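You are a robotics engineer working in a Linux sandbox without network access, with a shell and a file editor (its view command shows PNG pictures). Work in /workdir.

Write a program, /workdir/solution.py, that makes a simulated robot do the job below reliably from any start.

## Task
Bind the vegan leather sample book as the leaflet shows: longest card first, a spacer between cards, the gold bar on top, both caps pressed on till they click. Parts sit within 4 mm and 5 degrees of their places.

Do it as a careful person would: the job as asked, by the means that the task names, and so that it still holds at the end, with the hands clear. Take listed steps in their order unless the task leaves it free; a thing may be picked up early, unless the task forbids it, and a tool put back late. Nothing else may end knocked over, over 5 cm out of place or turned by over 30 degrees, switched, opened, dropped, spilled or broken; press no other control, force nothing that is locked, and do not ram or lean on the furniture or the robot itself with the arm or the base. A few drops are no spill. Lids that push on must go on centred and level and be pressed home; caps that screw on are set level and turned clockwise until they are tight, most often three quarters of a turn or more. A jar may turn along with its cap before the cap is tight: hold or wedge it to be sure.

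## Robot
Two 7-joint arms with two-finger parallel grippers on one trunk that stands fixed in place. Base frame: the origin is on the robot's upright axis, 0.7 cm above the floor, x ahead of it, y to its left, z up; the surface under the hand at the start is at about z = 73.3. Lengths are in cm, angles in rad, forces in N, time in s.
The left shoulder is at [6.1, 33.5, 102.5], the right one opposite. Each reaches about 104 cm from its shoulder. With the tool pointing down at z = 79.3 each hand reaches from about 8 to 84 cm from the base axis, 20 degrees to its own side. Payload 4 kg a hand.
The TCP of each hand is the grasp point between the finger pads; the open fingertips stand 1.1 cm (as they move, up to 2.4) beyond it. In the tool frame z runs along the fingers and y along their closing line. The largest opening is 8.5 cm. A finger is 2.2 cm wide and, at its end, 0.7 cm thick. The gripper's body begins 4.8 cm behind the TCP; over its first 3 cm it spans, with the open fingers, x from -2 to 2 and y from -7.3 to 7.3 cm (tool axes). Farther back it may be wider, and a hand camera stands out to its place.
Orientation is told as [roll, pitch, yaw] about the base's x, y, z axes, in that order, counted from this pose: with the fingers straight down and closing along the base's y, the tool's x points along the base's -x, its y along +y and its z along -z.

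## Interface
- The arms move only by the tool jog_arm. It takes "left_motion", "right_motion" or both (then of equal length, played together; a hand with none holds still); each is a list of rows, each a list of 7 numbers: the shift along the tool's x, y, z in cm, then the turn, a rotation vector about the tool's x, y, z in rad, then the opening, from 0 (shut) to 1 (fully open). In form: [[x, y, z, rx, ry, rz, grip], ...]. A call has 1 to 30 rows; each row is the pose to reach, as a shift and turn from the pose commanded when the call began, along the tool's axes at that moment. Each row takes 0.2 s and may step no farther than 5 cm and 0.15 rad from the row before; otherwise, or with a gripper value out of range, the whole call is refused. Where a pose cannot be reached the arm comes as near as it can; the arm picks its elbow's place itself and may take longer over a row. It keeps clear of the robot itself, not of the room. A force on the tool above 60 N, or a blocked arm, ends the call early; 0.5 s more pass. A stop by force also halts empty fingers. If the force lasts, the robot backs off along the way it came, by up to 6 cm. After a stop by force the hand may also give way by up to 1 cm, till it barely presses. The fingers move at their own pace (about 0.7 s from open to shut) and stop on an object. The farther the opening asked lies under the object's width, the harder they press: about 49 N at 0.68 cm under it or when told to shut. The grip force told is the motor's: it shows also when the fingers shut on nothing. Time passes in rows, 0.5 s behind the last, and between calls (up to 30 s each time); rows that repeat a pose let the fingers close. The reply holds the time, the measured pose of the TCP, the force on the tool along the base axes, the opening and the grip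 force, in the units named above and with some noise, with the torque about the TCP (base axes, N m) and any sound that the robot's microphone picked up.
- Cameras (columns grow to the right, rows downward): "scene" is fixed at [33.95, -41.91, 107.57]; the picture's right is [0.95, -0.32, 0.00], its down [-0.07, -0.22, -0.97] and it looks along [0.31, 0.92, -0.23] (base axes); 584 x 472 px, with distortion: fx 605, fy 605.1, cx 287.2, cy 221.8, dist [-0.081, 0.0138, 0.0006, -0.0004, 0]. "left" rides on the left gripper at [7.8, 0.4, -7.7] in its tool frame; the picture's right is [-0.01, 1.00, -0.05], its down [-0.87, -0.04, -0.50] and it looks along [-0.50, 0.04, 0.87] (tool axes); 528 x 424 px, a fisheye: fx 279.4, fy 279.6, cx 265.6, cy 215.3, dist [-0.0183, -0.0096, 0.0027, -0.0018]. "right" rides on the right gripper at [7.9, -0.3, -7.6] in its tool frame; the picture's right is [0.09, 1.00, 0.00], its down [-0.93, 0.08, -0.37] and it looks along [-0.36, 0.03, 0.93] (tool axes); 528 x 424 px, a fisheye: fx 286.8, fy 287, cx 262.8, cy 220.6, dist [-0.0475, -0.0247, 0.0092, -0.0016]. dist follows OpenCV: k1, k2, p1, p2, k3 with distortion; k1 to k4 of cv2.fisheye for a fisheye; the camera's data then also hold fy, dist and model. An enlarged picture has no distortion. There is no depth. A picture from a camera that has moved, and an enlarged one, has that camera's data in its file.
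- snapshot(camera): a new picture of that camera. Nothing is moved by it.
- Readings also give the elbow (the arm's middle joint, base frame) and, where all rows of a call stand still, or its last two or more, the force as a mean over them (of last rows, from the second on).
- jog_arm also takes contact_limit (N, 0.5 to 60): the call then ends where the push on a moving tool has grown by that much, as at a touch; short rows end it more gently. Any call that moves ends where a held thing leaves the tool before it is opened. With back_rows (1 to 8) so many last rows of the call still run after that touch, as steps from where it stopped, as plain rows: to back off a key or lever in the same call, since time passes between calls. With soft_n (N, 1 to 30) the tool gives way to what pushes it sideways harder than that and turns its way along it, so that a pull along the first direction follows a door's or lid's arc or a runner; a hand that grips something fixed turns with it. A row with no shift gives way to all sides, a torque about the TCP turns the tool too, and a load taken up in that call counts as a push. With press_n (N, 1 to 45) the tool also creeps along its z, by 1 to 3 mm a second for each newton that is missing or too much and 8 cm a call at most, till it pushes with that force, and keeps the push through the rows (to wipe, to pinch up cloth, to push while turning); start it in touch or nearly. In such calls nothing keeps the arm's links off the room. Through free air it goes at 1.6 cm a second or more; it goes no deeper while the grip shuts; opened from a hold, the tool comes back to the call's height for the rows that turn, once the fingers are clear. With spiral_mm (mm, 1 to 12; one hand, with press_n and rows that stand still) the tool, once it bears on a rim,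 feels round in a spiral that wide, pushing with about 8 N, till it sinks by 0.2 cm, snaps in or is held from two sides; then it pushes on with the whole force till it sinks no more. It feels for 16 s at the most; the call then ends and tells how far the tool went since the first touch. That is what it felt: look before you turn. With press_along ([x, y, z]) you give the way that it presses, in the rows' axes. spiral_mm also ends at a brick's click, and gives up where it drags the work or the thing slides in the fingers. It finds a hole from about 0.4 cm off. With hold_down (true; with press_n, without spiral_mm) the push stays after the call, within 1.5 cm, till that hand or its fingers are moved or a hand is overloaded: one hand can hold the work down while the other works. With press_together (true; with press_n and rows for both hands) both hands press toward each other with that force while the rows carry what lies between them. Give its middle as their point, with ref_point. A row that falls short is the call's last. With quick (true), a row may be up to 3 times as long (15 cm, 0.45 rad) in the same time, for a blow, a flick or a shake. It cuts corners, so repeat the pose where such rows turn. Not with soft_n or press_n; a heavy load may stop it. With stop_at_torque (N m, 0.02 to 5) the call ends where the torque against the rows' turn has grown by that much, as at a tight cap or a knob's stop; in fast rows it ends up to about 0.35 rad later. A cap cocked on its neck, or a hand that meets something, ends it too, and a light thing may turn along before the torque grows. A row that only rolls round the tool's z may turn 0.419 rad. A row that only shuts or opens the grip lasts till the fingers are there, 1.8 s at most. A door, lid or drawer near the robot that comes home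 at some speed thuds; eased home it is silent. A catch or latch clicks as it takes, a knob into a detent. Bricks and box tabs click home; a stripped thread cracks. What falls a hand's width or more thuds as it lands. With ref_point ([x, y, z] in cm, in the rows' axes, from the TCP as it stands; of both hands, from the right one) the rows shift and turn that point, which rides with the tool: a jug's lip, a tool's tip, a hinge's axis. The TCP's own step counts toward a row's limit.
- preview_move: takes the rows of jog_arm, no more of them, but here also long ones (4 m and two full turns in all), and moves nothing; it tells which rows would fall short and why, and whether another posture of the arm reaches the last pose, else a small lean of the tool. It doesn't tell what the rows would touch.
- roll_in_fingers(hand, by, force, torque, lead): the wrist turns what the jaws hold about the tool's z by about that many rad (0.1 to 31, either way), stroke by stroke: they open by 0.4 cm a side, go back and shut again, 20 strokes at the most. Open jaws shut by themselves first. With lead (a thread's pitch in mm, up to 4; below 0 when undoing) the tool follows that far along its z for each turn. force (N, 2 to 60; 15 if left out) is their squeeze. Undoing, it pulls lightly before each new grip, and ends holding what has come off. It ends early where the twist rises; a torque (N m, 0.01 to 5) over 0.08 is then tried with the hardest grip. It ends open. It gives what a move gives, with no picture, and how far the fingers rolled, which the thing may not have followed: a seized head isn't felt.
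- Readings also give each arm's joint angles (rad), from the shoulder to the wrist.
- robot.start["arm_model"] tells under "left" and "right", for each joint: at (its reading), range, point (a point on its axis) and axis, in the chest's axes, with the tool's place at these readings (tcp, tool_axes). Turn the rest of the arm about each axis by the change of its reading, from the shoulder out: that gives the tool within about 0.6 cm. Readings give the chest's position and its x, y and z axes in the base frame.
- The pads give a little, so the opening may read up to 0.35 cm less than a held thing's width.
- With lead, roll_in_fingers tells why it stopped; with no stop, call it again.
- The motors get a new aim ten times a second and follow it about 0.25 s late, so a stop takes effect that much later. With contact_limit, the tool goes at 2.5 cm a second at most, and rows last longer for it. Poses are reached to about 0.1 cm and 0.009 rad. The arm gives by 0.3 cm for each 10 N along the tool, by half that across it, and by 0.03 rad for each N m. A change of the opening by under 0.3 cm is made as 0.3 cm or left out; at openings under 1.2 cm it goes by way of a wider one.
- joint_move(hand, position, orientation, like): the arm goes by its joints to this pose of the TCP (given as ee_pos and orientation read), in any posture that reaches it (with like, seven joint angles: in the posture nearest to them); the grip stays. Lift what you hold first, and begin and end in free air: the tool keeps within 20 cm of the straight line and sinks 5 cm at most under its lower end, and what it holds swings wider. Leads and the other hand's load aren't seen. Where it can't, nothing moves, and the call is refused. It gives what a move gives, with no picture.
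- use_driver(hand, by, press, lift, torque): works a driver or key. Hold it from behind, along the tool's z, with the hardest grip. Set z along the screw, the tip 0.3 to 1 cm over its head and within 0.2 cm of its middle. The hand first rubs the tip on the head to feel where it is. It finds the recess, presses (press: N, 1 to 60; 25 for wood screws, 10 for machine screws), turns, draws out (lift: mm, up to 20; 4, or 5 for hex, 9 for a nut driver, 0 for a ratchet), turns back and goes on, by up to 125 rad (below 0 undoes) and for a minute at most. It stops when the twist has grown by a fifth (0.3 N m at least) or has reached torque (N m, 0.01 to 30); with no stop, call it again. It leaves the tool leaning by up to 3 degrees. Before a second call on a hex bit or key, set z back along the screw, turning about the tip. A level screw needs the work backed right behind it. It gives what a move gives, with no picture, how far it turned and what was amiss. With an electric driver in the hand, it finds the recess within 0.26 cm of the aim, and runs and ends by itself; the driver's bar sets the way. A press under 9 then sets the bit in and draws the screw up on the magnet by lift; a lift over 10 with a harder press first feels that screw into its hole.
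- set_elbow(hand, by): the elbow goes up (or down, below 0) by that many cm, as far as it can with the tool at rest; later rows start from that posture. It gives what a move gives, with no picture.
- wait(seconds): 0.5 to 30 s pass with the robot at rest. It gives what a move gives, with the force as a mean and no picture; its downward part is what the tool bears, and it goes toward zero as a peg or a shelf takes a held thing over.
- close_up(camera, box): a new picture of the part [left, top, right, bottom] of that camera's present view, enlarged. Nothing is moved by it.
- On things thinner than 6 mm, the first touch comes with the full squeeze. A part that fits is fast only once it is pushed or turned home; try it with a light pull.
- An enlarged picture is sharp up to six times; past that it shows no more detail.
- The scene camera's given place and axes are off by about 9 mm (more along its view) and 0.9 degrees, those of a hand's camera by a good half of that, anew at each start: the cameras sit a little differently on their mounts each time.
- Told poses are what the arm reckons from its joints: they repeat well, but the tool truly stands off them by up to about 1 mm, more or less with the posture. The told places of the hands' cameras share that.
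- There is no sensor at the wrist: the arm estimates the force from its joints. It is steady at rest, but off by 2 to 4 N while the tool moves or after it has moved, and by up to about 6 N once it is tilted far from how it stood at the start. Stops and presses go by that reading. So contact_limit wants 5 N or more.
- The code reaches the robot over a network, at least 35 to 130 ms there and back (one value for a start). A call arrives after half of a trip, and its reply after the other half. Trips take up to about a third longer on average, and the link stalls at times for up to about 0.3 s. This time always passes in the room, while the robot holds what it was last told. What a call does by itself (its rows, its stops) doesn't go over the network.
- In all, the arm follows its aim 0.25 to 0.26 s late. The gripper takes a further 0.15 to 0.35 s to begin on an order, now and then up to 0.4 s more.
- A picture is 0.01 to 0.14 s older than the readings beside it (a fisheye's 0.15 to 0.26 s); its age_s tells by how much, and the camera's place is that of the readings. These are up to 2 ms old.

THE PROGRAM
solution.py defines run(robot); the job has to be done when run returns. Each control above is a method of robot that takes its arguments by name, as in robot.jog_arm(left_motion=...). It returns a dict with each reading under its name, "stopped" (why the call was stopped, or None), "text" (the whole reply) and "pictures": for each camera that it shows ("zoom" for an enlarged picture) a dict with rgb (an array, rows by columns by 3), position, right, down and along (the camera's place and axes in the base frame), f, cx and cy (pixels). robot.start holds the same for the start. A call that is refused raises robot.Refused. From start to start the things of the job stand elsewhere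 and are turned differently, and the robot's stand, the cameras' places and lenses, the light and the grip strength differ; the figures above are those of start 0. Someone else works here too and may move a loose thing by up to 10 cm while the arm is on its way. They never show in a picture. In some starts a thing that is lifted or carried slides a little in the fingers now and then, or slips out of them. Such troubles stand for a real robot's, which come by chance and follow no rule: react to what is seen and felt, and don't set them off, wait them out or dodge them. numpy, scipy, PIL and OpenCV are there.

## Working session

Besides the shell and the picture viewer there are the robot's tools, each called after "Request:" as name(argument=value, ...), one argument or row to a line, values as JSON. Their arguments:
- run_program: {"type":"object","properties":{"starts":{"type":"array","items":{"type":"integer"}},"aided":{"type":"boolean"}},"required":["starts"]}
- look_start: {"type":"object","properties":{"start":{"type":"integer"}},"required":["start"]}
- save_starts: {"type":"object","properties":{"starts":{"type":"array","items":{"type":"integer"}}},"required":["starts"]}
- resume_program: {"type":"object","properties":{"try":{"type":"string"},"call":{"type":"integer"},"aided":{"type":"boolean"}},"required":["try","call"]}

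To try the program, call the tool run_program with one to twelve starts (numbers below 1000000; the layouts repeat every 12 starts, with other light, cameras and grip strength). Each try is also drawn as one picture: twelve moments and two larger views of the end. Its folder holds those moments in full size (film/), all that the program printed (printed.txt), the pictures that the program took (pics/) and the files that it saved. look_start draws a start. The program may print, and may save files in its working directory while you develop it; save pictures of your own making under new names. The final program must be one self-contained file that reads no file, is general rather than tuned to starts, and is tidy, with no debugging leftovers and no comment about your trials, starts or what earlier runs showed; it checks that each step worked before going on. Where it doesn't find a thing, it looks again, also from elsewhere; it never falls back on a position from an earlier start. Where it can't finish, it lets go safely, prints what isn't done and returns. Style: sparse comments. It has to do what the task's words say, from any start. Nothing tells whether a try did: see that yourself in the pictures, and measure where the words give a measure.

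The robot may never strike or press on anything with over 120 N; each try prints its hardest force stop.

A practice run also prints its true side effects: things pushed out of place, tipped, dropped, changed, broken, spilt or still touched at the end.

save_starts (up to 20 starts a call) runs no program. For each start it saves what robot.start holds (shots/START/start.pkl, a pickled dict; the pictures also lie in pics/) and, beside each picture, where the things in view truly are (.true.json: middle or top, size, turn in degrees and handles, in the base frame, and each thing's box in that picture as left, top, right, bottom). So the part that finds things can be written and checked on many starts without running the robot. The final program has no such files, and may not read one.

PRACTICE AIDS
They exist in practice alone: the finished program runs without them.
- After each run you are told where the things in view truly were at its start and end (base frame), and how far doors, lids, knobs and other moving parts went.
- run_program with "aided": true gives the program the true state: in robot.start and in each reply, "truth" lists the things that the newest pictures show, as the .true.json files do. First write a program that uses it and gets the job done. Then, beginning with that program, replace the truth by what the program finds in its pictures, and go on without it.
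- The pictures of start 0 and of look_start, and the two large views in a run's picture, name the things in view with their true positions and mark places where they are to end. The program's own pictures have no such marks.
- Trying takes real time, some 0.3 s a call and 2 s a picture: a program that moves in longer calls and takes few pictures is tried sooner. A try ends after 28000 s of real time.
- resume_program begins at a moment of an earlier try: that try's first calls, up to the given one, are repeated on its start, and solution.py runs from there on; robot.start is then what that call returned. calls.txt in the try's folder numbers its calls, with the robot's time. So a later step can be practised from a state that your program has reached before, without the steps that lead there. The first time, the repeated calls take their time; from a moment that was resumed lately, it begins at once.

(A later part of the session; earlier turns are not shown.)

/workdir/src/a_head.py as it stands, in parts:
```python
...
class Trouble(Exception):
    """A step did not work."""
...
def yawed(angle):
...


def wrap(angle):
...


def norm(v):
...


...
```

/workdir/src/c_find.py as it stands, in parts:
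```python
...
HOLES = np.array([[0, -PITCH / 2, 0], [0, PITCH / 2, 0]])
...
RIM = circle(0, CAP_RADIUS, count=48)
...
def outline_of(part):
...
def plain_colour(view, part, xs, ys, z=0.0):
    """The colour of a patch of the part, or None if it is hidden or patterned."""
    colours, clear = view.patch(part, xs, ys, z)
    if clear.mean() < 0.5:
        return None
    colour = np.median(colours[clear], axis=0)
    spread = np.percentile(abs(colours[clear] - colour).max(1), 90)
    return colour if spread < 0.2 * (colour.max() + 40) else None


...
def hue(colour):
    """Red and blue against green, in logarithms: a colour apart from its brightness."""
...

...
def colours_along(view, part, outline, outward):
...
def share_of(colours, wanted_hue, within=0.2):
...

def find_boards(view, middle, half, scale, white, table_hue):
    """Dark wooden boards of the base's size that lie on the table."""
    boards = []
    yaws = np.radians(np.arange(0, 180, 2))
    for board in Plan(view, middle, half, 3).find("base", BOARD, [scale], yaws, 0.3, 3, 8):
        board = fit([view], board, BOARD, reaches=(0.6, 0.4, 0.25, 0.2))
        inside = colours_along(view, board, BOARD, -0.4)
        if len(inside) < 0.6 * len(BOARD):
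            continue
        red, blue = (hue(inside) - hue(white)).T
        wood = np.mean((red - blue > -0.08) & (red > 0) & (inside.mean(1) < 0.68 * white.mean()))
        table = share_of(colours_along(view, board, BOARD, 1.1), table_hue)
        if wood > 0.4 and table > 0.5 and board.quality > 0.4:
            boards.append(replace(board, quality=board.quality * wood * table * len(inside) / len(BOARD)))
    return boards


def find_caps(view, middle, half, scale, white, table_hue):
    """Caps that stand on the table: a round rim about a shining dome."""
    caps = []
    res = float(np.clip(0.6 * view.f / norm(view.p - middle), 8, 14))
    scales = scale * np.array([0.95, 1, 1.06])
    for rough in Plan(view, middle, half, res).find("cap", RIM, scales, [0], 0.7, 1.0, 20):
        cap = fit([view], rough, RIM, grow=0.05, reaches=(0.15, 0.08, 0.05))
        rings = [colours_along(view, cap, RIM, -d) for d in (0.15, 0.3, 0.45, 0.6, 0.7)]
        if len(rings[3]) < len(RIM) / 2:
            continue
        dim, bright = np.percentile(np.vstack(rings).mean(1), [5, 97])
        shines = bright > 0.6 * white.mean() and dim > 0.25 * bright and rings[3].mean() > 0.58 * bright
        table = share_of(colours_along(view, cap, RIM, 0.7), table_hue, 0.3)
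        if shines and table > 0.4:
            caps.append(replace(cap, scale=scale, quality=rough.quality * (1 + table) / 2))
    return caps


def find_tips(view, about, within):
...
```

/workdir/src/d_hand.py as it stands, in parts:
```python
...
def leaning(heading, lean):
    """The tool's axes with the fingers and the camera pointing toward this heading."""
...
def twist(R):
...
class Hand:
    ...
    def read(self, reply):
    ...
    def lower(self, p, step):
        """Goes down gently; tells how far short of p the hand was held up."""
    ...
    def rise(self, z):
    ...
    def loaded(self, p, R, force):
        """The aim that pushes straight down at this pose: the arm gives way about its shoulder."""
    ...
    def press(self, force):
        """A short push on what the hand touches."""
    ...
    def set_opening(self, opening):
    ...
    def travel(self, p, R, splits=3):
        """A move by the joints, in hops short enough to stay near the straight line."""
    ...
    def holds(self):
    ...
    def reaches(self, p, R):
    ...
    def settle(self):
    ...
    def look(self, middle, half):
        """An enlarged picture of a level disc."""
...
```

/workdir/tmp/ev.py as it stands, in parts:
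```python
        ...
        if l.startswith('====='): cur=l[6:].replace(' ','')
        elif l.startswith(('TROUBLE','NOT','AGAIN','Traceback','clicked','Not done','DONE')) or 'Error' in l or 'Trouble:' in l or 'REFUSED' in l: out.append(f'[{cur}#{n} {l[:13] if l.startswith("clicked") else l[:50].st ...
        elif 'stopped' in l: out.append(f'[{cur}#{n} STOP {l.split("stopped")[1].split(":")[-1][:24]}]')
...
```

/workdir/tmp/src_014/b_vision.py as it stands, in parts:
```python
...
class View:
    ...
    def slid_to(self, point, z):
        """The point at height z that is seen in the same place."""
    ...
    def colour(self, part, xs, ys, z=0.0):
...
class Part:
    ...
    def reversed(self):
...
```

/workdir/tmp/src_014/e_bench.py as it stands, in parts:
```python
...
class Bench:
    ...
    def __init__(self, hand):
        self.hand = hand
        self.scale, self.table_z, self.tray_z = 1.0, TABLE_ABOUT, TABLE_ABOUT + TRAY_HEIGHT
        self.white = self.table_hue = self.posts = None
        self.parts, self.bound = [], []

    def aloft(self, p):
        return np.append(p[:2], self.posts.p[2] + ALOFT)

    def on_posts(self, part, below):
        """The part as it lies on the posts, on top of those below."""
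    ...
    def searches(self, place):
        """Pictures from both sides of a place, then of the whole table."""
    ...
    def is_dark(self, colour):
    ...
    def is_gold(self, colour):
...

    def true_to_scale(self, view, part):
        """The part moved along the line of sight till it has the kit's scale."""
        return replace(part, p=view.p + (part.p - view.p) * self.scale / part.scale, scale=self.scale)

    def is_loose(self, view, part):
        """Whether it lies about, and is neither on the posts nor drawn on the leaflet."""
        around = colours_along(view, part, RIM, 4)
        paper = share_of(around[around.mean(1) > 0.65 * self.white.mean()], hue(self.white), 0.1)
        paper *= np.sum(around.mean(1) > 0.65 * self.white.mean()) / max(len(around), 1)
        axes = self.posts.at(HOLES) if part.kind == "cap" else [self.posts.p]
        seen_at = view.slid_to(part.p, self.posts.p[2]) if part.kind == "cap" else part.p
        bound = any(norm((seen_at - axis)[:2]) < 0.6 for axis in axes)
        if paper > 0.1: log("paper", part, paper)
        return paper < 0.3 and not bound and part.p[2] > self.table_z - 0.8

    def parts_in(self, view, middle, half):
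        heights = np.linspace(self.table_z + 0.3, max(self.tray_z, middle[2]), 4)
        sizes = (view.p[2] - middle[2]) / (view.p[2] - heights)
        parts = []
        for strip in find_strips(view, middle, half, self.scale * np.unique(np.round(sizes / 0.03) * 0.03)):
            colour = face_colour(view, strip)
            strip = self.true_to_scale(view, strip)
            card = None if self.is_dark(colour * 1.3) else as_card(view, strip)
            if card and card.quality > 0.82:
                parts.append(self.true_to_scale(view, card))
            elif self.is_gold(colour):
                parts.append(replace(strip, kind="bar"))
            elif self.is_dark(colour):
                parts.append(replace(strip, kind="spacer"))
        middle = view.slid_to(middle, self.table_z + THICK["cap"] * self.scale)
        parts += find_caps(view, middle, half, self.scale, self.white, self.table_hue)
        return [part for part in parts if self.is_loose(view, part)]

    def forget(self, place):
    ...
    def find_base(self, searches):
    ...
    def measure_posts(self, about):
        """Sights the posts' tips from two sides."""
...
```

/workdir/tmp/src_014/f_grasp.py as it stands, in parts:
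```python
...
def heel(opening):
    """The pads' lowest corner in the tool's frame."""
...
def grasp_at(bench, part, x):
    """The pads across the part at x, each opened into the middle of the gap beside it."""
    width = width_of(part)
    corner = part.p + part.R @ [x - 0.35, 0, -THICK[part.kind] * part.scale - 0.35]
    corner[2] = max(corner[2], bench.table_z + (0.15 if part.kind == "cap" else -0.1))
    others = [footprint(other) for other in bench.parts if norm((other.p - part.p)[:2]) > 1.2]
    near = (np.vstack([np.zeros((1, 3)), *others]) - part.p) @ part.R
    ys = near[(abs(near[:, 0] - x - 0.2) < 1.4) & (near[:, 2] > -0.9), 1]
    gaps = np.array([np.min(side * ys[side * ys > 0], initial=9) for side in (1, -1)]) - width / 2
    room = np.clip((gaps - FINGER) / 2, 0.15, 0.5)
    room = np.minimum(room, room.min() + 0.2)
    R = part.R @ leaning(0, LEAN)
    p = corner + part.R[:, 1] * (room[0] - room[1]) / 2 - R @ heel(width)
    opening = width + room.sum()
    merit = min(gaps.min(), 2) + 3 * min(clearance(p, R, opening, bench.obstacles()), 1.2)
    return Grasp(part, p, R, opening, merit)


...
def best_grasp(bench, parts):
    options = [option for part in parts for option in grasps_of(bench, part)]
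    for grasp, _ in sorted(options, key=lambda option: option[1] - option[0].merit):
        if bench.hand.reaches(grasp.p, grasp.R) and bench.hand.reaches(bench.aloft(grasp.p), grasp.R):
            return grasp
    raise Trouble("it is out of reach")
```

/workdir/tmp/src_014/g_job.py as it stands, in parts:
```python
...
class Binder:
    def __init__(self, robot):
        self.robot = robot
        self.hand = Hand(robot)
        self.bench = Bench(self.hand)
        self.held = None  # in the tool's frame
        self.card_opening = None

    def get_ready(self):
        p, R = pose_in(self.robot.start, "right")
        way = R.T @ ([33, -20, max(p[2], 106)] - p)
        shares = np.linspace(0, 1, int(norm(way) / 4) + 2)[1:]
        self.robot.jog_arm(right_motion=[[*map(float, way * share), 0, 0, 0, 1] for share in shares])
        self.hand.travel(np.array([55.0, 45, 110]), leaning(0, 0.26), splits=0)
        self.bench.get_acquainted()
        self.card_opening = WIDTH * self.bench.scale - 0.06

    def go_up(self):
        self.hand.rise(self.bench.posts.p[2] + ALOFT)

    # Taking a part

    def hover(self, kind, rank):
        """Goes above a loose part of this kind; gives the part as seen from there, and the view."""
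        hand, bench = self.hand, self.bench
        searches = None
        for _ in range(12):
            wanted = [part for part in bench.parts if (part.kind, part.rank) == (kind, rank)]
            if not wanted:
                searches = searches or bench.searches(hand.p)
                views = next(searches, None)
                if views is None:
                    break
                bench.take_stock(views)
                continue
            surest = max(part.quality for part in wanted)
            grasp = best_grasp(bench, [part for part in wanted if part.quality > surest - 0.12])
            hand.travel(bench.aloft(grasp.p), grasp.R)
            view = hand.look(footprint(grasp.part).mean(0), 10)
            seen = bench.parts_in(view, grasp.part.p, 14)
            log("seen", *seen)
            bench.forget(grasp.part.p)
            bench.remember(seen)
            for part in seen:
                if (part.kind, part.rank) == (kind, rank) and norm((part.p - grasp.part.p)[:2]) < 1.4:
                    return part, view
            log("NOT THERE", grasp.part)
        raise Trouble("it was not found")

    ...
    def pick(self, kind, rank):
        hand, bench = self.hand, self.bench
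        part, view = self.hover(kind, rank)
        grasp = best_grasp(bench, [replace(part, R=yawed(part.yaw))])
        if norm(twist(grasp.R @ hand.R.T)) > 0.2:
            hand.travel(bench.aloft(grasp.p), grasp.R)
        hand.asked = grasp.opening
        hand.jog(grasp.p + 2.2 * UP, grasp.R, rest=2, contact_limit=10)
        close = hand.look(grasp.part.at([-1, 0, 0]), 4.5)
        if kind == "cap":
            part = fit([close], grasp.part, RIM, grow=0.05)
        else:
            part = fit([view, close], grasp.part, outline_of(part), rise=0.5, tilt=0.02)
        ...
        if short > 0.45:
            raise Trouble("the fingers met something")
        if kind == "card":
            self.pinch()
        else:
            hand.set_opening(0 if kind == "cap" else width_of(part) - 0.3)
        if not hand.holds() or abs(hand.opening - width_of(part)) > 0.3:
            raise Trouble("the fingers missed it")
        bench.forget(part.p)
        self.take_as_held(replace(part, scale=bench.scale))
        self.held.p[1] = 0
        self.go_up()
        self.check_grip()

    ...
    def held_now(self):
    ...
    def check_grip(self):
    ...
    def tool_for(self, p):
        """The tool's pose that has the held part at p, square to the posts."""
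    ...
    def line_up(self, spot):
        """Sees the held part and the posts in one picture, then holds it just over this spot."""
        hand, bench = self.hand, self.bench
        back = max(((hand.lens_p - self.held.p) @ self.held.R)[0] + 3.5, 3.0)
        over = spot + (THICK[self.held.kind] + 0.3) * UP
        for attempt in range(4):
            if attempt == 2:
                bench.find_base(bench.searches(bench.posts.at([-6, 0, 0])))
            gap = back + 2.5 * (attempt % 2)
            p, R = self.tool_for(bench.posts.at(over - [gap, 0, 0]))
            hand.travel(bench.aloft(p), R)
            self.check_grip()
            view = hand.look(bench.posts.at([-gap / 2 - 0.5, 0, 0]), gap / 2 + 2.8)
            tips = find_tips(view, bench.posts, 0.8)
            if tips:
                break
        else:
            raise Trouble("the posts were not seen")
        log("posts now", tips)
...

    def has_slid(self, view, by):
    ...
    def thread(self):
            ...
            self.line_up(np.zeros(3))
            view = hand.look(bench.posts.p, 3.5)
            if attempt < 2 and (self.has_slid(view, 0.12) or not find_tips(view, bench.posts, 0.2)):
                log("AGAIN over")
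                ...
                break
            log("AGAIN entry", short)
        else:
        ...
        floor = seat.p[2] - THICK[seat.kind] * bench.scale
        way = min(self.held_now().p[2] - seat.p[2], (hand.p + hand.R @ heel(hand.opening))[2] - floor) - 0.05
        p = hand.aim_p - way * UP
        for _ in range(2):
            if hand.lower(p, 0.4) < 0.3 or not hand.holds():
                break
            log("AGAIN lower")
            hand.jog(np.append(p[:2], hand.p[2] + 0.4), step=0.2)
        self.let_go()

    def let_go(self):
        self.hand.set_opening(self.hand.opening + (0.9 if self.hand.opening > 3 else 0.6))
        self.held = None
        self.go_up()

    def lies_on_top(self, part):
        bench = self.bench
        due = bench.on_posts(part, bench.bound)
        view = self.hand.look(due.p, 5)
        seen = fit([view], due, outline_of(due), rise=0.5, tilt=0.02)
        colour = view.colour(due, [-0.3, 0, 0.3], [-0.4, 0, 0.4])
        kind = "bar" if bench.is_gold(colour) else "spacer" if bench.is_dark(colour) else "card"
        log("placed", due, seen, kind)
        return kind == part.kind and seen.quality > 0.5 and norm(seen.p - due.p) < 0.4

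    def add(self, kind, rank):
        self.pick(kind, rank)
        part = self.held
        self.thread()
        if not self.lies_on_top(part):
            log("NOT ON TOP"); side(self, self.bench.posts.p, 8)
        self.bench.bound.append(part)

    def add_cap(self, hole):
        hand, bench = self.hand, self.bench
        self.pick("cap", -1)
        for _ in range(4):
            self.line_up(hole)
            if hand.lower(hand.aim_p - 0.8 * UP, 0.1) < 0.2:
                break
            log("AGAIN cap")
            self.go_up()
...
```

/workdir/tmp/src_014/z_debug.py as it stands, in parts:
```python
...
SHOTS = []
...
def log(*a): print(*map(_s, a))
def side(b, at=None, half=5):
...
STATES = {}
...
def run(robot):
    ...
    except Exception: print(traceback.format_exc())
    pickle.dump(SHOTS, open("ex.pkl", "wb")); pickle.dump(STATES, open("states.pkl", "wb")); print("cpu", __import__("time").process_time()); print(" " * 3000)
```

```bash
cd /workdir; cat > tmp/ed.py <<'EOF'
def sub(f,a,b,n=1):
    s=open('/workdir/src/'+f).read(); assert s.count(a)>=1,(f,a); open('/workdir/src/'+f,'w').write(s.replace(a,b) if n==0 else s.replace(a,b,n))
def between(f,a,b,new):
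    s=open('/workdir/src/'+f).read(); i=s.index(a); j=len(s) if b is None else s.index(b,i+1); open('/workdir/src/'+f,'w').write(s[:i]+new+s[j:])
EOF
cd tmp; python3 - <<'EOF'
from ed import *
sub('c_find.py',"table_hue, 0.3)","table_hue)")
sub('e_bench.py','''        self.parts, self.bound = [], []

    def aloft(self, p):
        return np.append(p[:2], self.posts.p[2] + ALOFT)
''','''        self.parts, self.bound, self.capped = [], [], 0
        self.lean = LEAN

    def aloft(self, p):
        return np.append(p[:2], self.posts.p[2] + ALOFT + (0.9 if self.capped else 0))

    def lean_for(self, shift):
        """A lean at which the hand could work at the posts if they were shifted so, or None."""
        spots = [self.aloft(self.posts.at([-back, 0, 0])) + shift for back in (0.5, 10)]
        return next((lean for lean in (LEAN, LEAN * 2 / 3)
                     if all(self.hand.reaches(p, leaning(self.posts.yaw, lean)) for p in spots)), None)
''')
sub('e_bench.py','''            elif self.is_gold(colour):
                parts.append(replace(strip, kind="bar"))
            elif self.is_dark(colour):
                parts.append(replace(strip, kind="spacer"))
''','''            elif self.is_gold(colour) or self.is_dark(colour):
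                parts.append(replace(strip, kind=self.kind_by(colour)))
            else:
                parts += self.known_as(strip)
''')
sub('e_bench.py','''    def true_to_scale(''','''    def kind_by(self, colour):
        return "bar" if self.is_gold(colour) else "spacer" if self.is_dark(colour) else "card"

    def known_as(self, strip):
        """A strip that glare hides is taken for the part that was seen lying just so."""
        return [replace(way, kind=part.kind, rank=part.rank)
                for part in self.parts for way in (strip, strip.reversed())
                if norm((part.p - way.p)[:2]) < 1 and abs(wrap(part.yaw - way.yaw)) < 0.1]

    def true_to_scale(''')
between('e_bench.py','''        around = colours_along(view, part, RIM, 4)''','''    def parts_in''','''        around = colours_along(view, part, RIM, 4)
        light = around[around.mean(1) > 0.65 * self.white.mean()]
        paper = share_of(light, hue(self.white), 0.1) * len(light) / max(len(around), 1)
        axes = self.posts.at(HOLES) if part.kind == "cap" else [self.posts.p]
        seen_at = view.slid_to(part.p, self.posts.p[2]) if part.kind == "cap" else part.p
        bound = any(norm((seen_at - axis)[:2]) < 0.6 for axis in axes)
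        if paper > 0.1: log("paper", part, paper)
        return paper < 0.3 and not bound and part.p[2] > self.table_z - 0.8

''')
sub('f_grasp.py',"leaning(0, LEAN)","leaning(0, bench.lean)")
sub('f_grasp.py','''    raise Trouble("it is out of reach")''','''    return None''')
sub('g_job.py',"[33, -20, max","[24, -18, max")
sub('g_job.py','''        self.card_opening = None
''','''        self.taken_at = self.card_opening = None
''')
between('g_job.py','''
    def go_up''','''    # Taking''','''        self.bring_within_reach()

    def go_up(self):
        self.hand.rise(self.bench.aloft(self.hand.p)[2])

    def bring_within_reach(self):
        """Slides the base nearer with the fingertips if it lies too far off to work at."""
        hand, bench = self.hand, self.bench
        bearing = hand.arm.bearing(bench.posts.p)
        inward, R = yawed(bearing) @ [-1, 0, 0], leaning(bearing, LEAN)
        way = next((way for way in (0, 2.5, 3.5, 4.5, 7, 10) if bench.lean_for((way - 0.7) * inward)), 0)
        log("DRAW" if way else "draw", way)
        if way:
            top = bench.on_posts(bench.bound[-1], bench.bound[:-1]) if bench.bound else None
            spot = top.at([-2.6, 0, 0]) if top else bench.posts.at([POST_INSET - BASE_LENGTH / 2, 0, -POST_HEIGHT])
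            hand.asked = 0 if top else 5
            p = spot - R @ heel(hand.asked)
            hand.travel(bench.aloft(p), R)
            hand.set_opening(hand.asked)
            hand.jog(p + UP)
            hand.lower(p - 0.5 * UP, 0.2)
            p[2] = hand.p[2]
            hand.jog(*hand.loaded(p, R, 9), step=0.3)
            hand.jog(*hand.loaded(p + way * inward, R, 9), step=0.25, rest=2)
            self.go_up()
            about = replace(bench.posts, p=bench.posts.p + way * inward)
            if not bench.measure_posts(about):
                bench.find_base(bench.searches(spot))
        bench.lean = bench.lean_for(-0.7 * inward) or bench.lean_for(0 * inward)
        log("lean", bench.lean)
        if not bench.lean:
            raise Trouble("the posts are out of reach")

''')
sub('g_job.py','''            wanted = [part for part in bench.parts if (part.kind, part.rank) == (kind, rank)]
''','''            wanted = [part for part in bench.parts
                      if (part.kind, part.rank) == (kind, rank) and best_grasp(bench, [part])]
''')
sub('g_job.py','''        if norm(twist(grasp.R @ hand.R.T)) > 0.2:''','''        if not grasp:
            raise Trouble("it is out of reach")
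        if norm(twist(grasp.R @ hand.R.T)) > 0.2:''')
sub('g_job.py','''        bench.forget(part.p)
        self.take_as_held''','''        bench.forget(part.p)
        self.taken_at = hand.p, hand.R
        self.take_as_held''')
between('g_job.py','''            gap = back + 2.5''','''            self.check_grip()''','''            gap = back + 2.5 * (attempt % 2)
            p, R = self.tool_for(bench.posts.at(over - [gap, 0, 0]))
            if not hand.reaches(bench.aloft(p), R):
                continue
            hand.travel(bench.aloft(p), R)
''')
between('g_job.py','''            view = hand.look(bench.posts.p, 3.5)
            if attempt < 2''','''            log("AGAIN entry"''','''            if attempt < 2 and self.has_slid(hand.look(bench.posts.p, 3.5), 0.13):
                log("AGAIN over")
                continue
            short = hand.lower(hand.aim_p - 1.15 * UP, 0.2)
            self.check_grip()
            view = hand.look(bench.posts.p, 3.5)
            if short < 0.3 and not self.has_slid(view, 0.25) and find_tips(view, bench.posts, 0.3):
                break
''')
between('g_job.py','''        way = min(self.held_now()''',None,'''        way = min(self.held_now().p[2] - seat.p[2], (hand.p + hand.R @ heel(hand.opening))[2] - floor) - 0.05
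        p = hand.aim_p - way * UP
        for _ in range(2):
            if hand.lower(p, 0.4) < 0.3 or not hand.holds():
                break
            log("AGAIN lower")
            hand.jog(np.append(p[:2], hand.p[2] + 0.4), step=0.2)
        self.let_go()

    def let_go(self):
        self.hand.set_opening(self.hand.opening + (0.9 if self.hand.opening > 3 else 0.6))
        self.held = None
        self.go_up()

    def put_back(self):
        """Empties the hand without dropping anything."""
        hand = self.hand
        if self.held and hand.holds():
            p, R = self.taken_at
            self.go_up()
            hand.travel(self.bench.aloft(p), R)
            hand.lower(p, 0.5)
        self.let_go()

    def lies_on_top(self, part):
        hand, bench = self.hand, self.bench
        due = bench.on_posts(part, bench.bound)
        for back in (0, 7):
            if back:
                bearing = hand.arm.bearing(due.p)
                hand.travel(bench.aloft(due.p + yawed(bearing) @ [-back, 3, 0]), leaning(bearing, LEAN))
            view = hand.look(due.p, 5)
            seen = fit([view], due, outline_of(due), rise=0.1, tilt=0.02)
            kind = bench.kind_by(view.colour(due, np.linspace(-0.7, 0.7, 8), np.linspace(-2.5, 2.5, 24)))
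            log("placed", due, seen, kind)
            if kind == part.kind and seen.quality > 0.45 and norm((seen.p - due.p)[:2]) < 0.4:
                return True
            log("AGAIN top")
        return False

    def add(self, kind, rank):
        self.pick(kind, rank)
        part = self.held
        self.thread()
        if not self.lies_on_top(part):
            raise Trouble("it does not lie on the stack")
        self.bench.bound.append(part)

    def press_till_click(self, forces):
        hand, clicks = self.hand, self.hand.clicks
        hand.lower(hand.aim_p - 0.7 * UP, 0.15)
        for force in forces:
            if hand.clicks == clicks:
                hand.press(force)
                hand.settle()
        return hand.clicks > clicks

    def press_with_fingertips(self, hole):
        hand, bench = self.hand, self.bench
        R = leaning(bench.posts.yaw, bench.lean)
        bar = bench.on_posts(bench.bound[-1], bench.bound[:-1])
        p = bar.at(hole + [-0.1, 0, THICK["cap"] + CAP_DOME + 0.25]) - R @ heel(0)
        hand.jog(p + UP, R)
        hand.set_opening(0)
        hand.lower(p, 0.3)
        clicked = self.press_till_click((28, 38, 48))
        hand.jog(p + UP)
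        return clicked

    def add_cap(self, hole):
        hand, bench = self.hand, self.bench
        self.pick("cap", -1)
        for _ in range(4):
            self.line_up(hole)
            if hand.lower(hand.aim_p - 0.8 * UP, 0.1) < 0.2:
                break
            log("AGAIN cap")
            self.go_up()
        else:
            raise Trouble("it would not go onto its post")
        clicked = self.press_till_click((18, 27, 36, 44))
        log("clicked", clicked)
        self.let_go()
        if not clicked and not self.press_with_fingertips(hole):
            raise Trouble("it did not click")
        bench.capped += 1
        self.go_up()
        side(self, bench.posts.p, 4)

    def keep_trying(self, step, *arguments):
        for left in range(5, -1, -1):
            try:
                return step(*arguments)
            except Trouble as trouble:
                log("TROUBLE", trouble); side(self, None, 14)
                self.put_back()
                if not left:
                    raise
                self.bring_within_reach()

    def bind(self):
        for kind, rank in ORDER[len(self.bench.bound):]:
            log("=====", kind, len(self.bench.bound) // 2)
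            self.keep_trying(self.add, kind, rank)
        for hole in HOLES[self.bench.capped:]:
            log("===== cap")
            self.keep_trying(self.add_cap, hole)

    def withdraw(self):
        hand = self.hand
        hand.jog(hand.p + yawed(hand.arm.bearing(hand.p)) @ [-20, 0, 12])

    def what_is_left(self):
        steps = [f"card {rank + 1}" if kind == "card" else kind for kind, rank in ORDER[len(self.bench.bound):]]
        return steps + ["cap"] * (2 - self.bench.capped)


def run(robot):
    binder = Binder(robot)
    try:
        binder.get_ready()
        binder.bind()
        print("The book is bound and both caps have clicked.")
    except (Trouble, robot.Refused) as trouble:
        left = binder.what_is_left()
        print(f"Stopped at the {left[0]}: {trouble}. Not done: {', '.join(left)}.")
    binder.withdraw()
''')
sub('z_debug.py','''    pickle.dump(SHOTS, open("ex.pkl", "wb"));''','''    STATES[-1] = pickle.dumps({k: v for k, v in robot.start.items() if k != "truth"})
    pickle.dump(STATES.pop(-1), open("start.pkl", "wb"))
    pickle.dump(SHOTS, open("ex.pkl", "wb"));''')
EOF
cd ..; sed -i "s/'Not done','DONE'/'Stopped','The book','DRAW','DROP'/" tmp/ev.py; ./build.sh; df -h /workdir | tail -1; du -sh runs
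```

```text
/dev/vda        252G  3.1G   79G   4% /
1.6G	runs
```

Request:
run_program(
  starts=[55,56,52,53,54,57,59,60],
)

```text
start 55: the program ran to its end; ended at 874 s after 583 calls; force stops 0; side effects: none; picture: runs/019_start55/film.png
truly, at the start (base frame, cm): sample book base middle [76.4, 45.9, 77.4], turned -165.0 degrees; cork sample card middle [68.5, 75.3, 75.7], turned -81.0 degrees; spacer strip middle [49.4, 53.2, 75.5], turned -155.0 degrees; vinyl sample card middle [65.5, 31.1, 75.7], turned -85.0 degrees; spacer strip middle [50.4, 47.7, 75.5], turned -168.0 degrees; pineapple sample card middle [66.9, 22.0, 75.7], turned -85.0 degrees; spacer strip middle [51.2, 43.6, 75.5], turned 19.0 degrees; grape sample card middle [71.9, 66.6, 75.7], turned -81.0 degrees; spacer strip middle [52.6, 38.6, 75.5], turned -11.0 degrees; cactus sample card middle [49.2, 29.7, 75.7], turned -85.0 degrees; spacer strip middle [57.0, 55.0, 75.5], turned 178.0 degrees; mushroom sample card middle [53.7, 73.0, 75.7], turned -81.0 degrees; spacer strip middle [57.8, 50.1, 75.5], turned -176.0 degrees; algae sample card middle [51.3, 20.7, 75.7], turned -85.0 degrees; spacer strip middle [58.8, 45.0, 75.5], turned 13.0 degrees; apple sample card middle [56.4, 64.2, 75.7], turned -81.0 degrees
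truly, at the end (base frame, cm): sample book base middle [76.3, 45.9, 77.4], turned -166.0 degrees; cork sample card middle [76.2, 46.0, 75.8], turned -166.0 degrees; spacer strip middle [77.8, 39.8, 78.0], turned -168.0 degrees; vinyl sample card middle [76.4, 45.4, 76.3], turned -165.0 degrees; spacer strip middle [77.9, 39.8, 76.4], turned -166.0 degrees; pineapple sample card middle [76.6, 44.8, 76.8], turned -166.0 degrees; spacer strip middle [77.8, 39.8, 77.0], turned 13.0 degrees; grape sample card middle [76.8, 44.2, 77.3], turned -166.0 degrees; spacer strip middle [77.9, 39.8, 79.1], turned 12.0 degrees; cactus sample card middle [77.0, 43.6, 77.9], turned -167.0 degrees; spacer strip middle [77.9, 39.8, 78.6], turned -168.0 degrees; mushroom sample card middle [77.1, 43.0, 78.4], turned -167.0 degrees; spacer strip middle [77.9, 39.8, 77.5], turned -167.0 degrees; algae sample card middle [77.3, 42.4, 79.0], turned -168.0 degrees; spacer strip middle [77.8, 39.8, 75.9], turned 14.0 degrees; apple sample card middle [77.5, 41.7, 79.5], turned -168.0 degrees

start 56: the program ran to its end; ended at 920 s after 647 calls; force stops 0; side effects: none; picture: runs/019_start56/film.png
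truly, at the start (base frame, cm): sample book base middle [71.4, 50.2, 78.6], turned -175.0 degrees; cork sample card middle [67.0, 73.2, 76.9], turned -93.0 degrees; spacer strip middle [45.3, 54.8, 76.8], turned 24.0 degrees; vinyl sample card middle [69.1, 35.5, 76.9], turned -80.0 degrees; spacer strip middle [47.3, 50.3, 76.8], turned 14.0 degrees; pineapple sample card middle [71.3, 27.1, 76.9], turned -80.0 degrees; spacer strip middle [49.1, 44.6, 76.8], turned 20.0 degrees; grape sample card middle [68.5, 64.5, 76.9], turned -93.0 degrees; spacer strip middle [50.9, 39.7, 76.8], turned 18.0 degrees; cactus sample card middle [53.9, 32.8, 76.9], turned -80.0 degrees; spacer strip middle [51.6, 57.6, 76.8], turned -163.0 degrees; mushroom sample card middle [52.8, 73.9, 76.9], turned -93.0 degrees; spacer strip middle [53.7, 52.6, 76.8], turned 41.0 degrees; algae sample card middle [56.6, 24.5, 76.9], turned -80.0 degrees; spacer strip middle [55.7, 47.2, 76.8], turned -137.0 degrees; apple sample card middle [53.7, 65.2, 76.9], turned -93.0 degrees
truly, at the end (base frame, cm): sample book base middle [71.3, 49.9, 78.6], turned -175.0 degrees; cork sample card middle [71.2, 49.9, 77.0], turned -175.0 degrees; spacer strip middle [71.8, 43.7, 80.3], turned 4.0 degrees; vinyl sample card middle [71.3, 49.3, 77.5], turned -175.0 degrees; spacer strip middle [71.8, 43.7, 78.7], turned 5.0 degrees; pineapple sample card middle [71.3, 48.7, 78.0], turned -175.0 degrees; spacer strip middle [71.7, 43.6, 77.6], turned 5.0 degrees; grape sample card middle [71.4, 48.2, 78.5], turned -175.0 degrees; spacer strip middle [71.7, 43.7, 78.2], turned 5.0 degrees; cactus sample card middle [71.4, 47.5, 79.1], turned -176.0 degrees; spacer strip middle [71.7, 43.7, 79.7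], turned -176.0 degrees; mushroom sample card middle [71.5, 46.9, 79.6], turned -176.0 degrees; spacer strip middle [71.8, 43.7, 79.2], turned 5.0 degrees; algae sample card middle [71.6, 46.2, 80.1], turned -176.0 degrees; spacer strip middle [71.7, 43.7, 77.1], turned -175.0 degrees; apple sample card middle [71.7, 45.6, 80.7], turned -176.0 degrees

start 52: the program ran to its end; ended at 785 s after 559 calls; force stops 0; side effects: none; picture: runs/019_start52/film.png
truly, at the start (base frame, cm): sample book base middle [81.1, 36.5, 78.3], turned -105.0 degrees; cork sample card middle [83.8, 63.4, 76.3], turned -101.0 degrees; spacer strip middle [55.0, 46.9, 76.2], turned 178.0 degrees; vinyl sample card middle [76.6, 23.3, 76.3], turned -93.0 degrees; spacer strip middle [55.5, 42.3, 76.2], turned 22.0 degrees; pineapple sample card middle [76.9, 14.8, 76.3], turned -93.0 degrees; spacer strip middle [55.5, 37.6, 76.2], turned -7.0 degrees; grape sample card middle [84.1, 54.6, 76.3], turned -101.0 degrees; spacer strip middle [56.0, 32.4, 76.2], turned 177.0 degrees; cactus sample card middle [60.9, 24.2, 76.3], turned -93.0 degrees; spacer strip middle [63.1, 47.9, 76.2], turned 166.0 degrees; mushroom sample card middle [69.6, 66.2, 76.3], turned -101.0 degrees; spacer strip middle [63.0, 42.6, 76.2], turned -179.0 degrees; algae sample card middle [61.7, 15.5, 76.3], turned -93.0 degrees; spacer strip middle [64.0, 38.0, 76.2], turned 12.0 degrees; apple sample card middle [69.2, 57.5, 76.3], turned -101.0 degrees
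truly, at the end (base frame, cm): sample book base middle [81.1, 36.5, 78.3], turned -105.0 degrees; cork sample card middle [81.0, 36.5, 76.6], turned -105.0 degrees; spacer strip middle [87.7, 34.6, 77.3], turned -105.0 degrees; vinyl sample card middle [81.7, 36.4, 77.2], turned -105.0 degrees; spacer strip middle [87.8, 34.7, 80.2], turned 75.0 degrees; pineapple sample card middle [82.4, 36.1, 77.7], turned -105.0 degrees; spacer strip middle [87.7, 34.7, 78.5], turned 75.0 degrees; grape sample card middle [83.0, 35.9, 78.3], turned -105.0 degrees; spacer strip middle [87.7, 34.7, 77.9], turned -105.0 degrees; cactus sample card middle [83.6, 35.7, 78.9], turned -104.0 degrees; spacer strip middle [87.8, 34.6, 79.1], turned -106.0 degrees; mushroom sample card middle [84.4, 35.6, 79.5], turned -105.0 degrees; spacer strip middle [87.8, 34.7, 79.6], turned -106.0 degrees; algae sample card middle [85.1, 35.5, 80.0], turned -105.0 degrees; spacer strip middle [87.7, 34.7, 76.7], turned 75.0 degrees; apple sample card middle [85.7, 35.3, 80.6], turned -105.0 degrees

start 53: the program ran to its end; ended at 1227 s after 948 calls; force stops 0; side effects: none; picture: runs/019_start53/film.png
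truly, at the start (base frame, cm): sample book base middle [75.2, 43.6, 77.5], turned -86.0 degrees; cork sample card middle [71.0, 72.6, 75.6], turned -86.0 degrees; spacer strip middle [53.3, 52.5, 75.4], turned 177.0 degrees; vinyl sample card middle [74.3, 30.0, 75.6], turned -94.0 degrees; spacer strip middle [53.9, 47.6, 75.4], turned -17.0 degrees; pineapple sample card middle [74.3, 21.2, 75.6], turned -94.0 degrees; spacer strip middle [54.3, 43.1, 75.4], turned 179.0 degrees; grape sample card middle [73.7, 64.1, 75.6], turned -86.0 degrees; spacer strip middle [54.9, 38.4, 75.4], turned -175.0 degrees; cactus sample card middle [57.9, 31.2, 75.7], turned -94.0 degrees; spacer strip middle [60.9, 53.2, 75.4], turned -159.0 degrees; mushroom sample card middle [56.0, 71.6, 75.6], turned -86.0 degrees; spacer strip middle [61.0, 48.8, 75.4], turned 1.0 degrees; algae sample card middle [58.6, 22.4, 75.6], turned -94.0 degrees; spacer strip middle [61.8, 43.8, 75.4], turned -177.0 degrees; apple sample card middle [57.9, 63.0, 75.6], turned -86.0 degrees
truly, at the end (base frame, cm): sample book base middle [75.2, 43.6, 77.5], turned -86.0 degrees; cork sample card middle [75.1, 43.7, 75.7], turned -86.0 degrees; spacer strip middle [82.0, 44.2, 77.6], turned 94.0 degrees; vinyl sample card middle [75.8, 43.6, 76.3], turned -86.0 degrees; spacer strip middle [82.0, 44.1, 75.9], turned 94.0 degrees; pineapple sample card middle [76.5, 43.7, 76.9], turned -86.0 degrees; spacer strip middle [82.1, 44.2, 78.2], turned -86.0 degrees; grape sample card middle [77.1, 43.8, 77.4], turned -86.0 degrees; spacer strip middle [82.0, 44.1, 79.3], turned -85.0 degrees; cactus sample card middle [77.9, 43.9, 78.0], turned -86.0 degrees; spacer strip middle [82.0, 44.2,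 77.0], turned -86.0 degrees; mushroom sample card middle [78.5, 43.9, 78.6], turned -86.0 degrees; spacer strip middle [82.0, 44.2, 76.4], turned -86.0 degrees; algae sample card middle [79.2, 43.9, 79.2], turned -86.0 degrees; spacer strip middle [82.1, 44.1, 78.8], turned 94.0 degrees; apple sample card middle [79.9, 44.0, 79.8], turned -86.0 degrees

start 54: the program ran to its end; ended at 813 s after 565 calls; force stops 0; side effects: none; picture: runs/019_start54/film.png
truly, at the start (base frame, cm): sample book base middle [74.8, 40.9, 77.4], turned -75.0 degrees; cork sample card middle [70.9, 65.2, 75.6], turned -93.0 degrees; spacer strip middle [53.0, 50.8, 75.6], turned -5.0 degrees; vinyl sample card middle [70.4, 24.3, 75.6], turned -100.0 degrees; spacer strip middle [52.4, 46.3, 75.6], turned 177.0 degrees; pineapple sample card middle [69.5, 15.0, 75.6], turned -100.0 degrees; spacer strip middle [52.0, 41.4, 75.6], turned -173.0 degrees; grape sample card middle [72.4, 55.8, 75.6], turned -93.0 degrees; spacer strip middle [52.0, 36.6, 75.6], turned -20.0 degrees; cactus sample card middle [55.7, 26.8, 75.6], turned -100.0 degrees; spacer strip middle [59.7, 50.2, 75.6], turned 174.0 degrees; mushroom sample card middle [57.3, 65.9, 75.6], turned -93.0 degrees; spacer strip middle [59.2, 45.5, 75.6], turned 168.0 degrees; algae sample card middle [55.4, 17.4, 75.6], turned -100.0 degrees; spacer strip middle [58.9, 40.3, 75.6], turned -2.0 degrees; apple sample card middle [58.1, 56.5, 75.6], turned -93.0 degrees
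truly, at the end (base frame, cm): sample book base middle [75.0, 40.9, 77.4], turned -74.0 degrees; cork sample card middle [74.9, 40.8, 75.8], turned -74.0 degrees; spacer strip middle [81.0, 42.6, 75.9], turned -74.0 degrees; vinyl sample card middle [75.5, 41.0, 76.3], turned -74.0 degrees; spacer strip middle [81.1, 42.6, 79.1], turned 106.0 degrees; pineapple sample card middle [76.1, 41.2, 76.8], turned -74.0 degrees; spacer strip middle [81.1, 42.6, 78.0], turned 106.0 degrees; grape sample card middle [76.7, 41.4, 77.3], turned -74.0 degrees; spacer strip middle [81.0, 42.6, 77.0], turned -74.0 degrees; cactus sample card middle [77.4, 41.5, 77.8], turned -74.0 degrees; spacer strip middle [81.1, 42.6, 76.4], turned 106.0 degrees; mushroom sample card middle [77.9, 41.7, 78.4], turned -74.0 degrees; spacer strip middle [81.1, 42.6, 78.5], turned 106.0 degrees; algae sample card middle [78.6, 41.9, 78.9], turned -74.0 degrees; spacer strip middle [81.1, 42.6, 77.5], turned -74.0 degrees; apple sample card middle [79.2, 42.0, 79.4], turned -74.0 degrees

start 57: the program ran to its end; ended at 907 s after 615 calls; force stops 0; side effects: none; picture: runs/019_start57/film.png
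truly, at the start (base frame, cm): sample book base middle [66.9, 51.9, 77.3], turned -103.0 degrees; cork sample card middle [69.9, 78.5, 75.7], turned -91.0 degrees; spacer strip middle [43.1, 58.9, 75.5], turned 9.0 degrees; vinyl sample card middle [70.2, 34.7, 75.7], turned -84.0 degrees; spacer strip middle [42.8, 53.7, 75.5], turned -12.0 degrees; pineapple sample card middle [71.8, 25.1, 75.7], turned -84.0 degrees; spacer strip middle [42.3, 48.7, 75.5], turned -7.0 degrees; grape sample card middle [71.6, 68.8, 75.7], turned -91.0 degrees; spacer strip middle [42.3, 43.8, 75.5], turned -4.0 degrees; cactus sample card middle [55.7, 33.3, 75.7], turned -84.0 degrees; spacer strip middle [50.6, 58.4, 75.5], turned -173.0 degrees; mushroom sample card middle [56.6, 78.7, 75.7], turned -91.0 degrees; spacer strip middle [50.4, 53.3, 75.5], turned 24.0 degrees; algae sample card middle [57.9, 23.7, 75.7], turned -84.0 degrees; spacer strip middle [49.3, 48.5, 75.5], turned -176.0 degrees; apple sample card middle [57.6, 69.0, 75.7], turned -91.0 degrees
truly, at the end (base frame, cm): sample book base middle [66.9, 51.9, 77.3], turned -103.0 degrees; cork sample card middle [66.8, 51.9, 75.7], turned -103.0 degrees; spacer strip middle [73.0, 50.5, 76.4], turned 77.0 degrees; vinyl sample card middle [67.4, 51.8, 76.2], turned -103.0 degrees; spacer strip middle [72.9, 50.5, 77.4], turned 77.0 degrees; pineapple sample card middle [68.0, 51.6, 76.7], turned -103.0 degrees; spacer strip middle [72.9, 50.5, 78.5], turned 77.0 degrees; grape sample card middle [68.6, 51.5, 77.3], turned -103.0 degrees; spacer strip middle [72.9, 50.5, 79.0], turned 77.0 degrees; cactus sample card middle [69.2, 51.3, 77.8], turned -103.0 degrees; spacer strip middle [72.9, 50.5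, 76.9], turned -103.0 degrees; mushroom sample card middle [69.8, 51.2, 78.3], turned -103.0 degrees; spacer strip middle [72.9, 50.6, 75.8], turned 77.0 degrees; algae sample card middle [70.4, 51.0, 78.8], turned -103.0 degrees; spacer strip middle [72.9, 50.5, 78.0], turned -103.0 degrees; apple sample card middle [71.0, 50.9, 79.4], turned -103.0 degrees

start 59: the program ran to its end; ended at 802 s after 582 calls; force stops 0; side effects: none; picture: runs/019_start59/film.png
truly, at the start (base frame, cm): sample book base middle [70.0, 46.5, 78.0], turned -101.0 degrees; cork sample card middle [64.7, 73.6, 76.6], turned -96.0 degrees; spacer strip middle [45.8, 53.8, 76.3], turned 11.0 degrees; vinyl sample card middle [68.6, 31.7, 76.6], turned -87.0 degrees; spacer strip middle [46.9, 49.1, 76.3], turned 14.0 degrees; pineapple sample card middle [69.6, 22.4, 76.6], turned -87.0 degrees; spacer strip middle [48.1, 43.6, 76.3], turned -157.0 degrees; grape sample card middle [65.5, 64.0, 76.6], turned -96.0 degrees; spacer strip middle [48.3, 38.3, 76.3], turned 20.0 degrees; cactus sample card middle [53.9, 31.0, 76.6], turned -87.0 degrees; spacer strip middle [53.1, 54.9, 76.3], turned -10.0 degrees; mushroom sample card middle [51.3, 75.1, 76.6], turned -96.0 degrees; spacer strip middle [53.8, 50.1, 76.3], turned 32.0 degrees; algae sample card middle [55.5, 21.7, 76.6], turned -87.0 degrees; spacer strip middle [55.6, 44.9, 76.3], turned 35.0 degrees; apple sample card middle [51.4, 65.6, 76.6], turned -96.0 degrees
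truly, at the end (base frame, cm): sample book base middle [70.0, 46.5, 78.0], turned -101.0 degrees; cork sample card middle [69.9, 46.6, 76.4], turned -101.0 degrees; spacer strip middle [76.0, 45.3, 79.1], turned 79.0 degrees; vinyl sample card middle [70.5, 46.5, 76.9], turned -102.0 degrees; spacer strip middle [76.0, 45.3, 78.6], turned 79.0 degrees; pineapple sample card middle [71.1, 46.3, 77.5], turned -101.0 degrees; spacer strip middle [76.0, 45.4, 77.6], turned -102.0 degrees; grape sample card middle [71.7, 46.2, 78.0], turned -101.0 degrees; spacer strip middle [75.9, 45.3, 78.1], turned 79.0 degrees; cactus sample card middle [72.4, 46.1, 78.5], turned -101.0 degrees; spacer strip middle [76.0, 45.4, 79.7], turned 79.0 degrees; mushroom sample card middle [72.9, 46.0, 79.0], turned -101.0 degrees; spacer strip middle [76.0, 45.4, 77.1], turned 78.0 degrees; algae sample card middle [73.6, 45.9, 79.5], turned -101.0 degrees; spacer strip middle [76.0, 45.3, 76.6], turned 79.0 degrees; apple sample card middle [74.1, 45.7, 80.0], turned -101.0 degrees

start 60: the program ran to its end; ended at 913 s after 622 calls; force stops 0; side effects: none; picture: runs/019_start60/film.png
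truly, at the start (base frame, cm): sample book base middle [80.7, 35.2, 76.9], turned -86.0 degrees; cork sample card middle [74.2, 61.5, 75.3], turned -111.0 degrees; spacer strip middle [60.4, 45.5, 75.2], turned -23.0 degrees; vinyl sample card middle [71.4, 20.1, 75.3], turned -107.0 degrees; spacer strip middle [58.8, 41.4, 75.2], turned -16.0 degrees; pineapple sample card middle [69.3, 11.1, 75.3], turned -107.0 degrees; spacer strip middle [57.0, 37.3, 75.2], turned -11.0 degrees; grape sample card middle [72.7, 52.2, 75.3], turned -111.0 degrees; spacer strip middle [55.4, 32.4, 75.2], turned 174.0 degrees; cactus sample card middle [57.1, 24.5, 75.3], turned -107.0 degrees; spacer strip middle [67.3, 42.8, 75.2], turned -12.0 degrees; mushroom sample card middle [61.4, 66.4, 75.3], turned -111.0 degrees; spacer strip middle [65.0, 38.3, 75.2], turned 164.0 degrees; algae sample card middle [55.6, 15.3, 75.3], turned -107.0 degrees; spacer strip middle [63.4, 33.9, 75.2], turned 147.0 degrees; apple sample card middle [59.2, 57.4, 75.3], turned -111.0 degrees
truly, at the end (base frame, cm): sample book base middle [80.8, 35.3, 76.9], turned -87.0 degrees; cork sample card middle [80.7, 35.3, 75.3], turned -87.0 degrees; spacer strip middle [87.2, 35.6, 76.5], turned -86.0 degrees; vinyl sample card middle [81.4, 35.3, 75.8], turned -87.0 degrees; spacer strip middle [87.2, 35.5, 78.7], turned -87.0 degrees; pineapple sample card middle [82.0, 35.3, 76.4], turned -86.0 degrees; spacer strip middle [87.2, 35.5, 77.6], turned -87.0 degrees; grape sample card middle [82.7, 35.3, 76.9], turned -87.0 degrees; spacer strip middle [87.2, 35.6, 75.4], turned 93.0 degrees; cactus sample card middle [83.3, 35.4, 77.4], turned -87.0 degrees; spacer strip middle [87.2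, 35.5, 76.0], turned 93.0 degrees; mushroom sample card middle [83.9, 35.4, 78.0], turned -87.0 degrees; spacer strip middle [87.2, 35.5, 78.1], turned 93.0 degrees; algae sample card middle [84.6, 35.5, 78.5], turned -87.0 degrees; spacer strip middle [87.2, 35.6, 77.1], turned 93.0 degrees; apple sample card middle [85.2, 35.4, 79.1], turned -87.0 degrees
```

```bash
cd /workdir; python3 tmp/ev.py 019; grep -h '^lean\|^draw' runs/019_start5[56]/printed.txt | tr '\n' ' '
```

```text
019_start52 559 [cap#525 STOP  the force on the tool c] [cap#527 clicked True] [cap#553 STOP  the force on the tool c] [cap#555 clicked True] [cap#558 The book is bound and both caps have clicked.]
019_start53 948 [bar7#488 AGAIN over] [cap#525 clicked True] [cap#590 STOP  the held thing left the] [cap#698 TROUBLE it slipped out of the fingers] [cap#736 NOT THERE <cap [86.82 40.26 74.75] yaw 4.8 tilt 0.] [cap#749 TROUBLE it was not found] [cap#788 NOT THERE <cap [86.8  40.3  74.75] yaw 4.8 tilt 0.] [cap#801 TROUBLE it was not found] [cap#848 TROUBLE it was not found] [cap#860 NOT THERE <cap [63.99  7.54 74.75] yaw -24.1 tilt] [cap#898 TROUBLE it was not found] [cap#945 TROUBLE it was not found] [cap#947 Stopped at the cap: it was not found. Not done: ca]
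019_start54 565 [cap#535 clicked True] [cap#561 clicked True] [cap#564 The book is bound and both caps have clicked.]
019_start55 583 [cap#505 STOP  the force on the tool c] [cap#513 clicked False] [cap#548 TROUBLE the posts were not seen] [cap#554 DRAW 2.500] [cap#582 Stopped at the cap: the posts are out of reach. No]
019_start56 647 [card3#232 STOP  the held thing left the] [card3#234 STOP  the held thing left the] [card3#235 TROUBLE it slipped out of the fingers] [card3#252 STOP  the held thing left the] [card3#258 STOP  the held thing left the] [card3#258 TROUBLE it slipped out of the fingers] [card3#277 STOP  the held thing left the] [card3#285 STOP  the held thing left the] [card3#286 TROUBLE it slipped out of the fingers] [card3#304 STOP  the held thing left the] [card3#307 STOP  the held thing left the] [card7#529 STOP  the held thing left the] [card7#531 STOP  the held thing left the] [card7#532 TROUBLE it slipped out of the fingers] [cap#614 STOP  the force on the tool c] [cap#616 clicked True] [cap#639 STOP  the force on the tool c] [cap#643 clicked True] [cap#646 The book is bound and both caps have clicked.]
019_start57 615 [bar7#490 AGAIN entry -0.034] [bar7#500 AGAIN entry -0.017] [bar7#508 AGAIN entry -0.053] [bar7#516 AGAIN entry -0.017] [bar7#524 AGAIN entry -0.030] [bar7#524 TROUBLE it would not go onto the posts] [cap#589 STOP  the force on the tool c] [cap#589 clicked True] [cap#609 STOP  the force on the tool c] [cap#611 clicked True] [cap#614 The book is bound and both caps have clicked.]
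019_start59 582 [bar7#513 AGAIN over] [cap#544 STOP  the force on the tool c] [cap#550 clicked True] [cap#572 STOP  the force on the tool c] [cap#578 clicked True] [cap#581 The book is bound and both caps have clicked.]
019_start60 622 [bar7#522 STOP  the held thing left the] [bar7#522 TROUBLE it slipped out of the fingers] [cap#564 TROUBLE it did not stay where it was seen] [cap#587 clicked True] [cap#594 NOT THERE <cap [75.73 44.25 74.42] yaw 8.7 tilt 0.] [cap#618 clicked True] [cap#621 The book is bound and both caps have clicked.]
draw 0 lean 0.349 lean None draw 0 lean 0.349 draw 0 lean 0.349 draw 0 lean 0.349 draw 0 lean 0.349 draw 0 lean 0.349 
```

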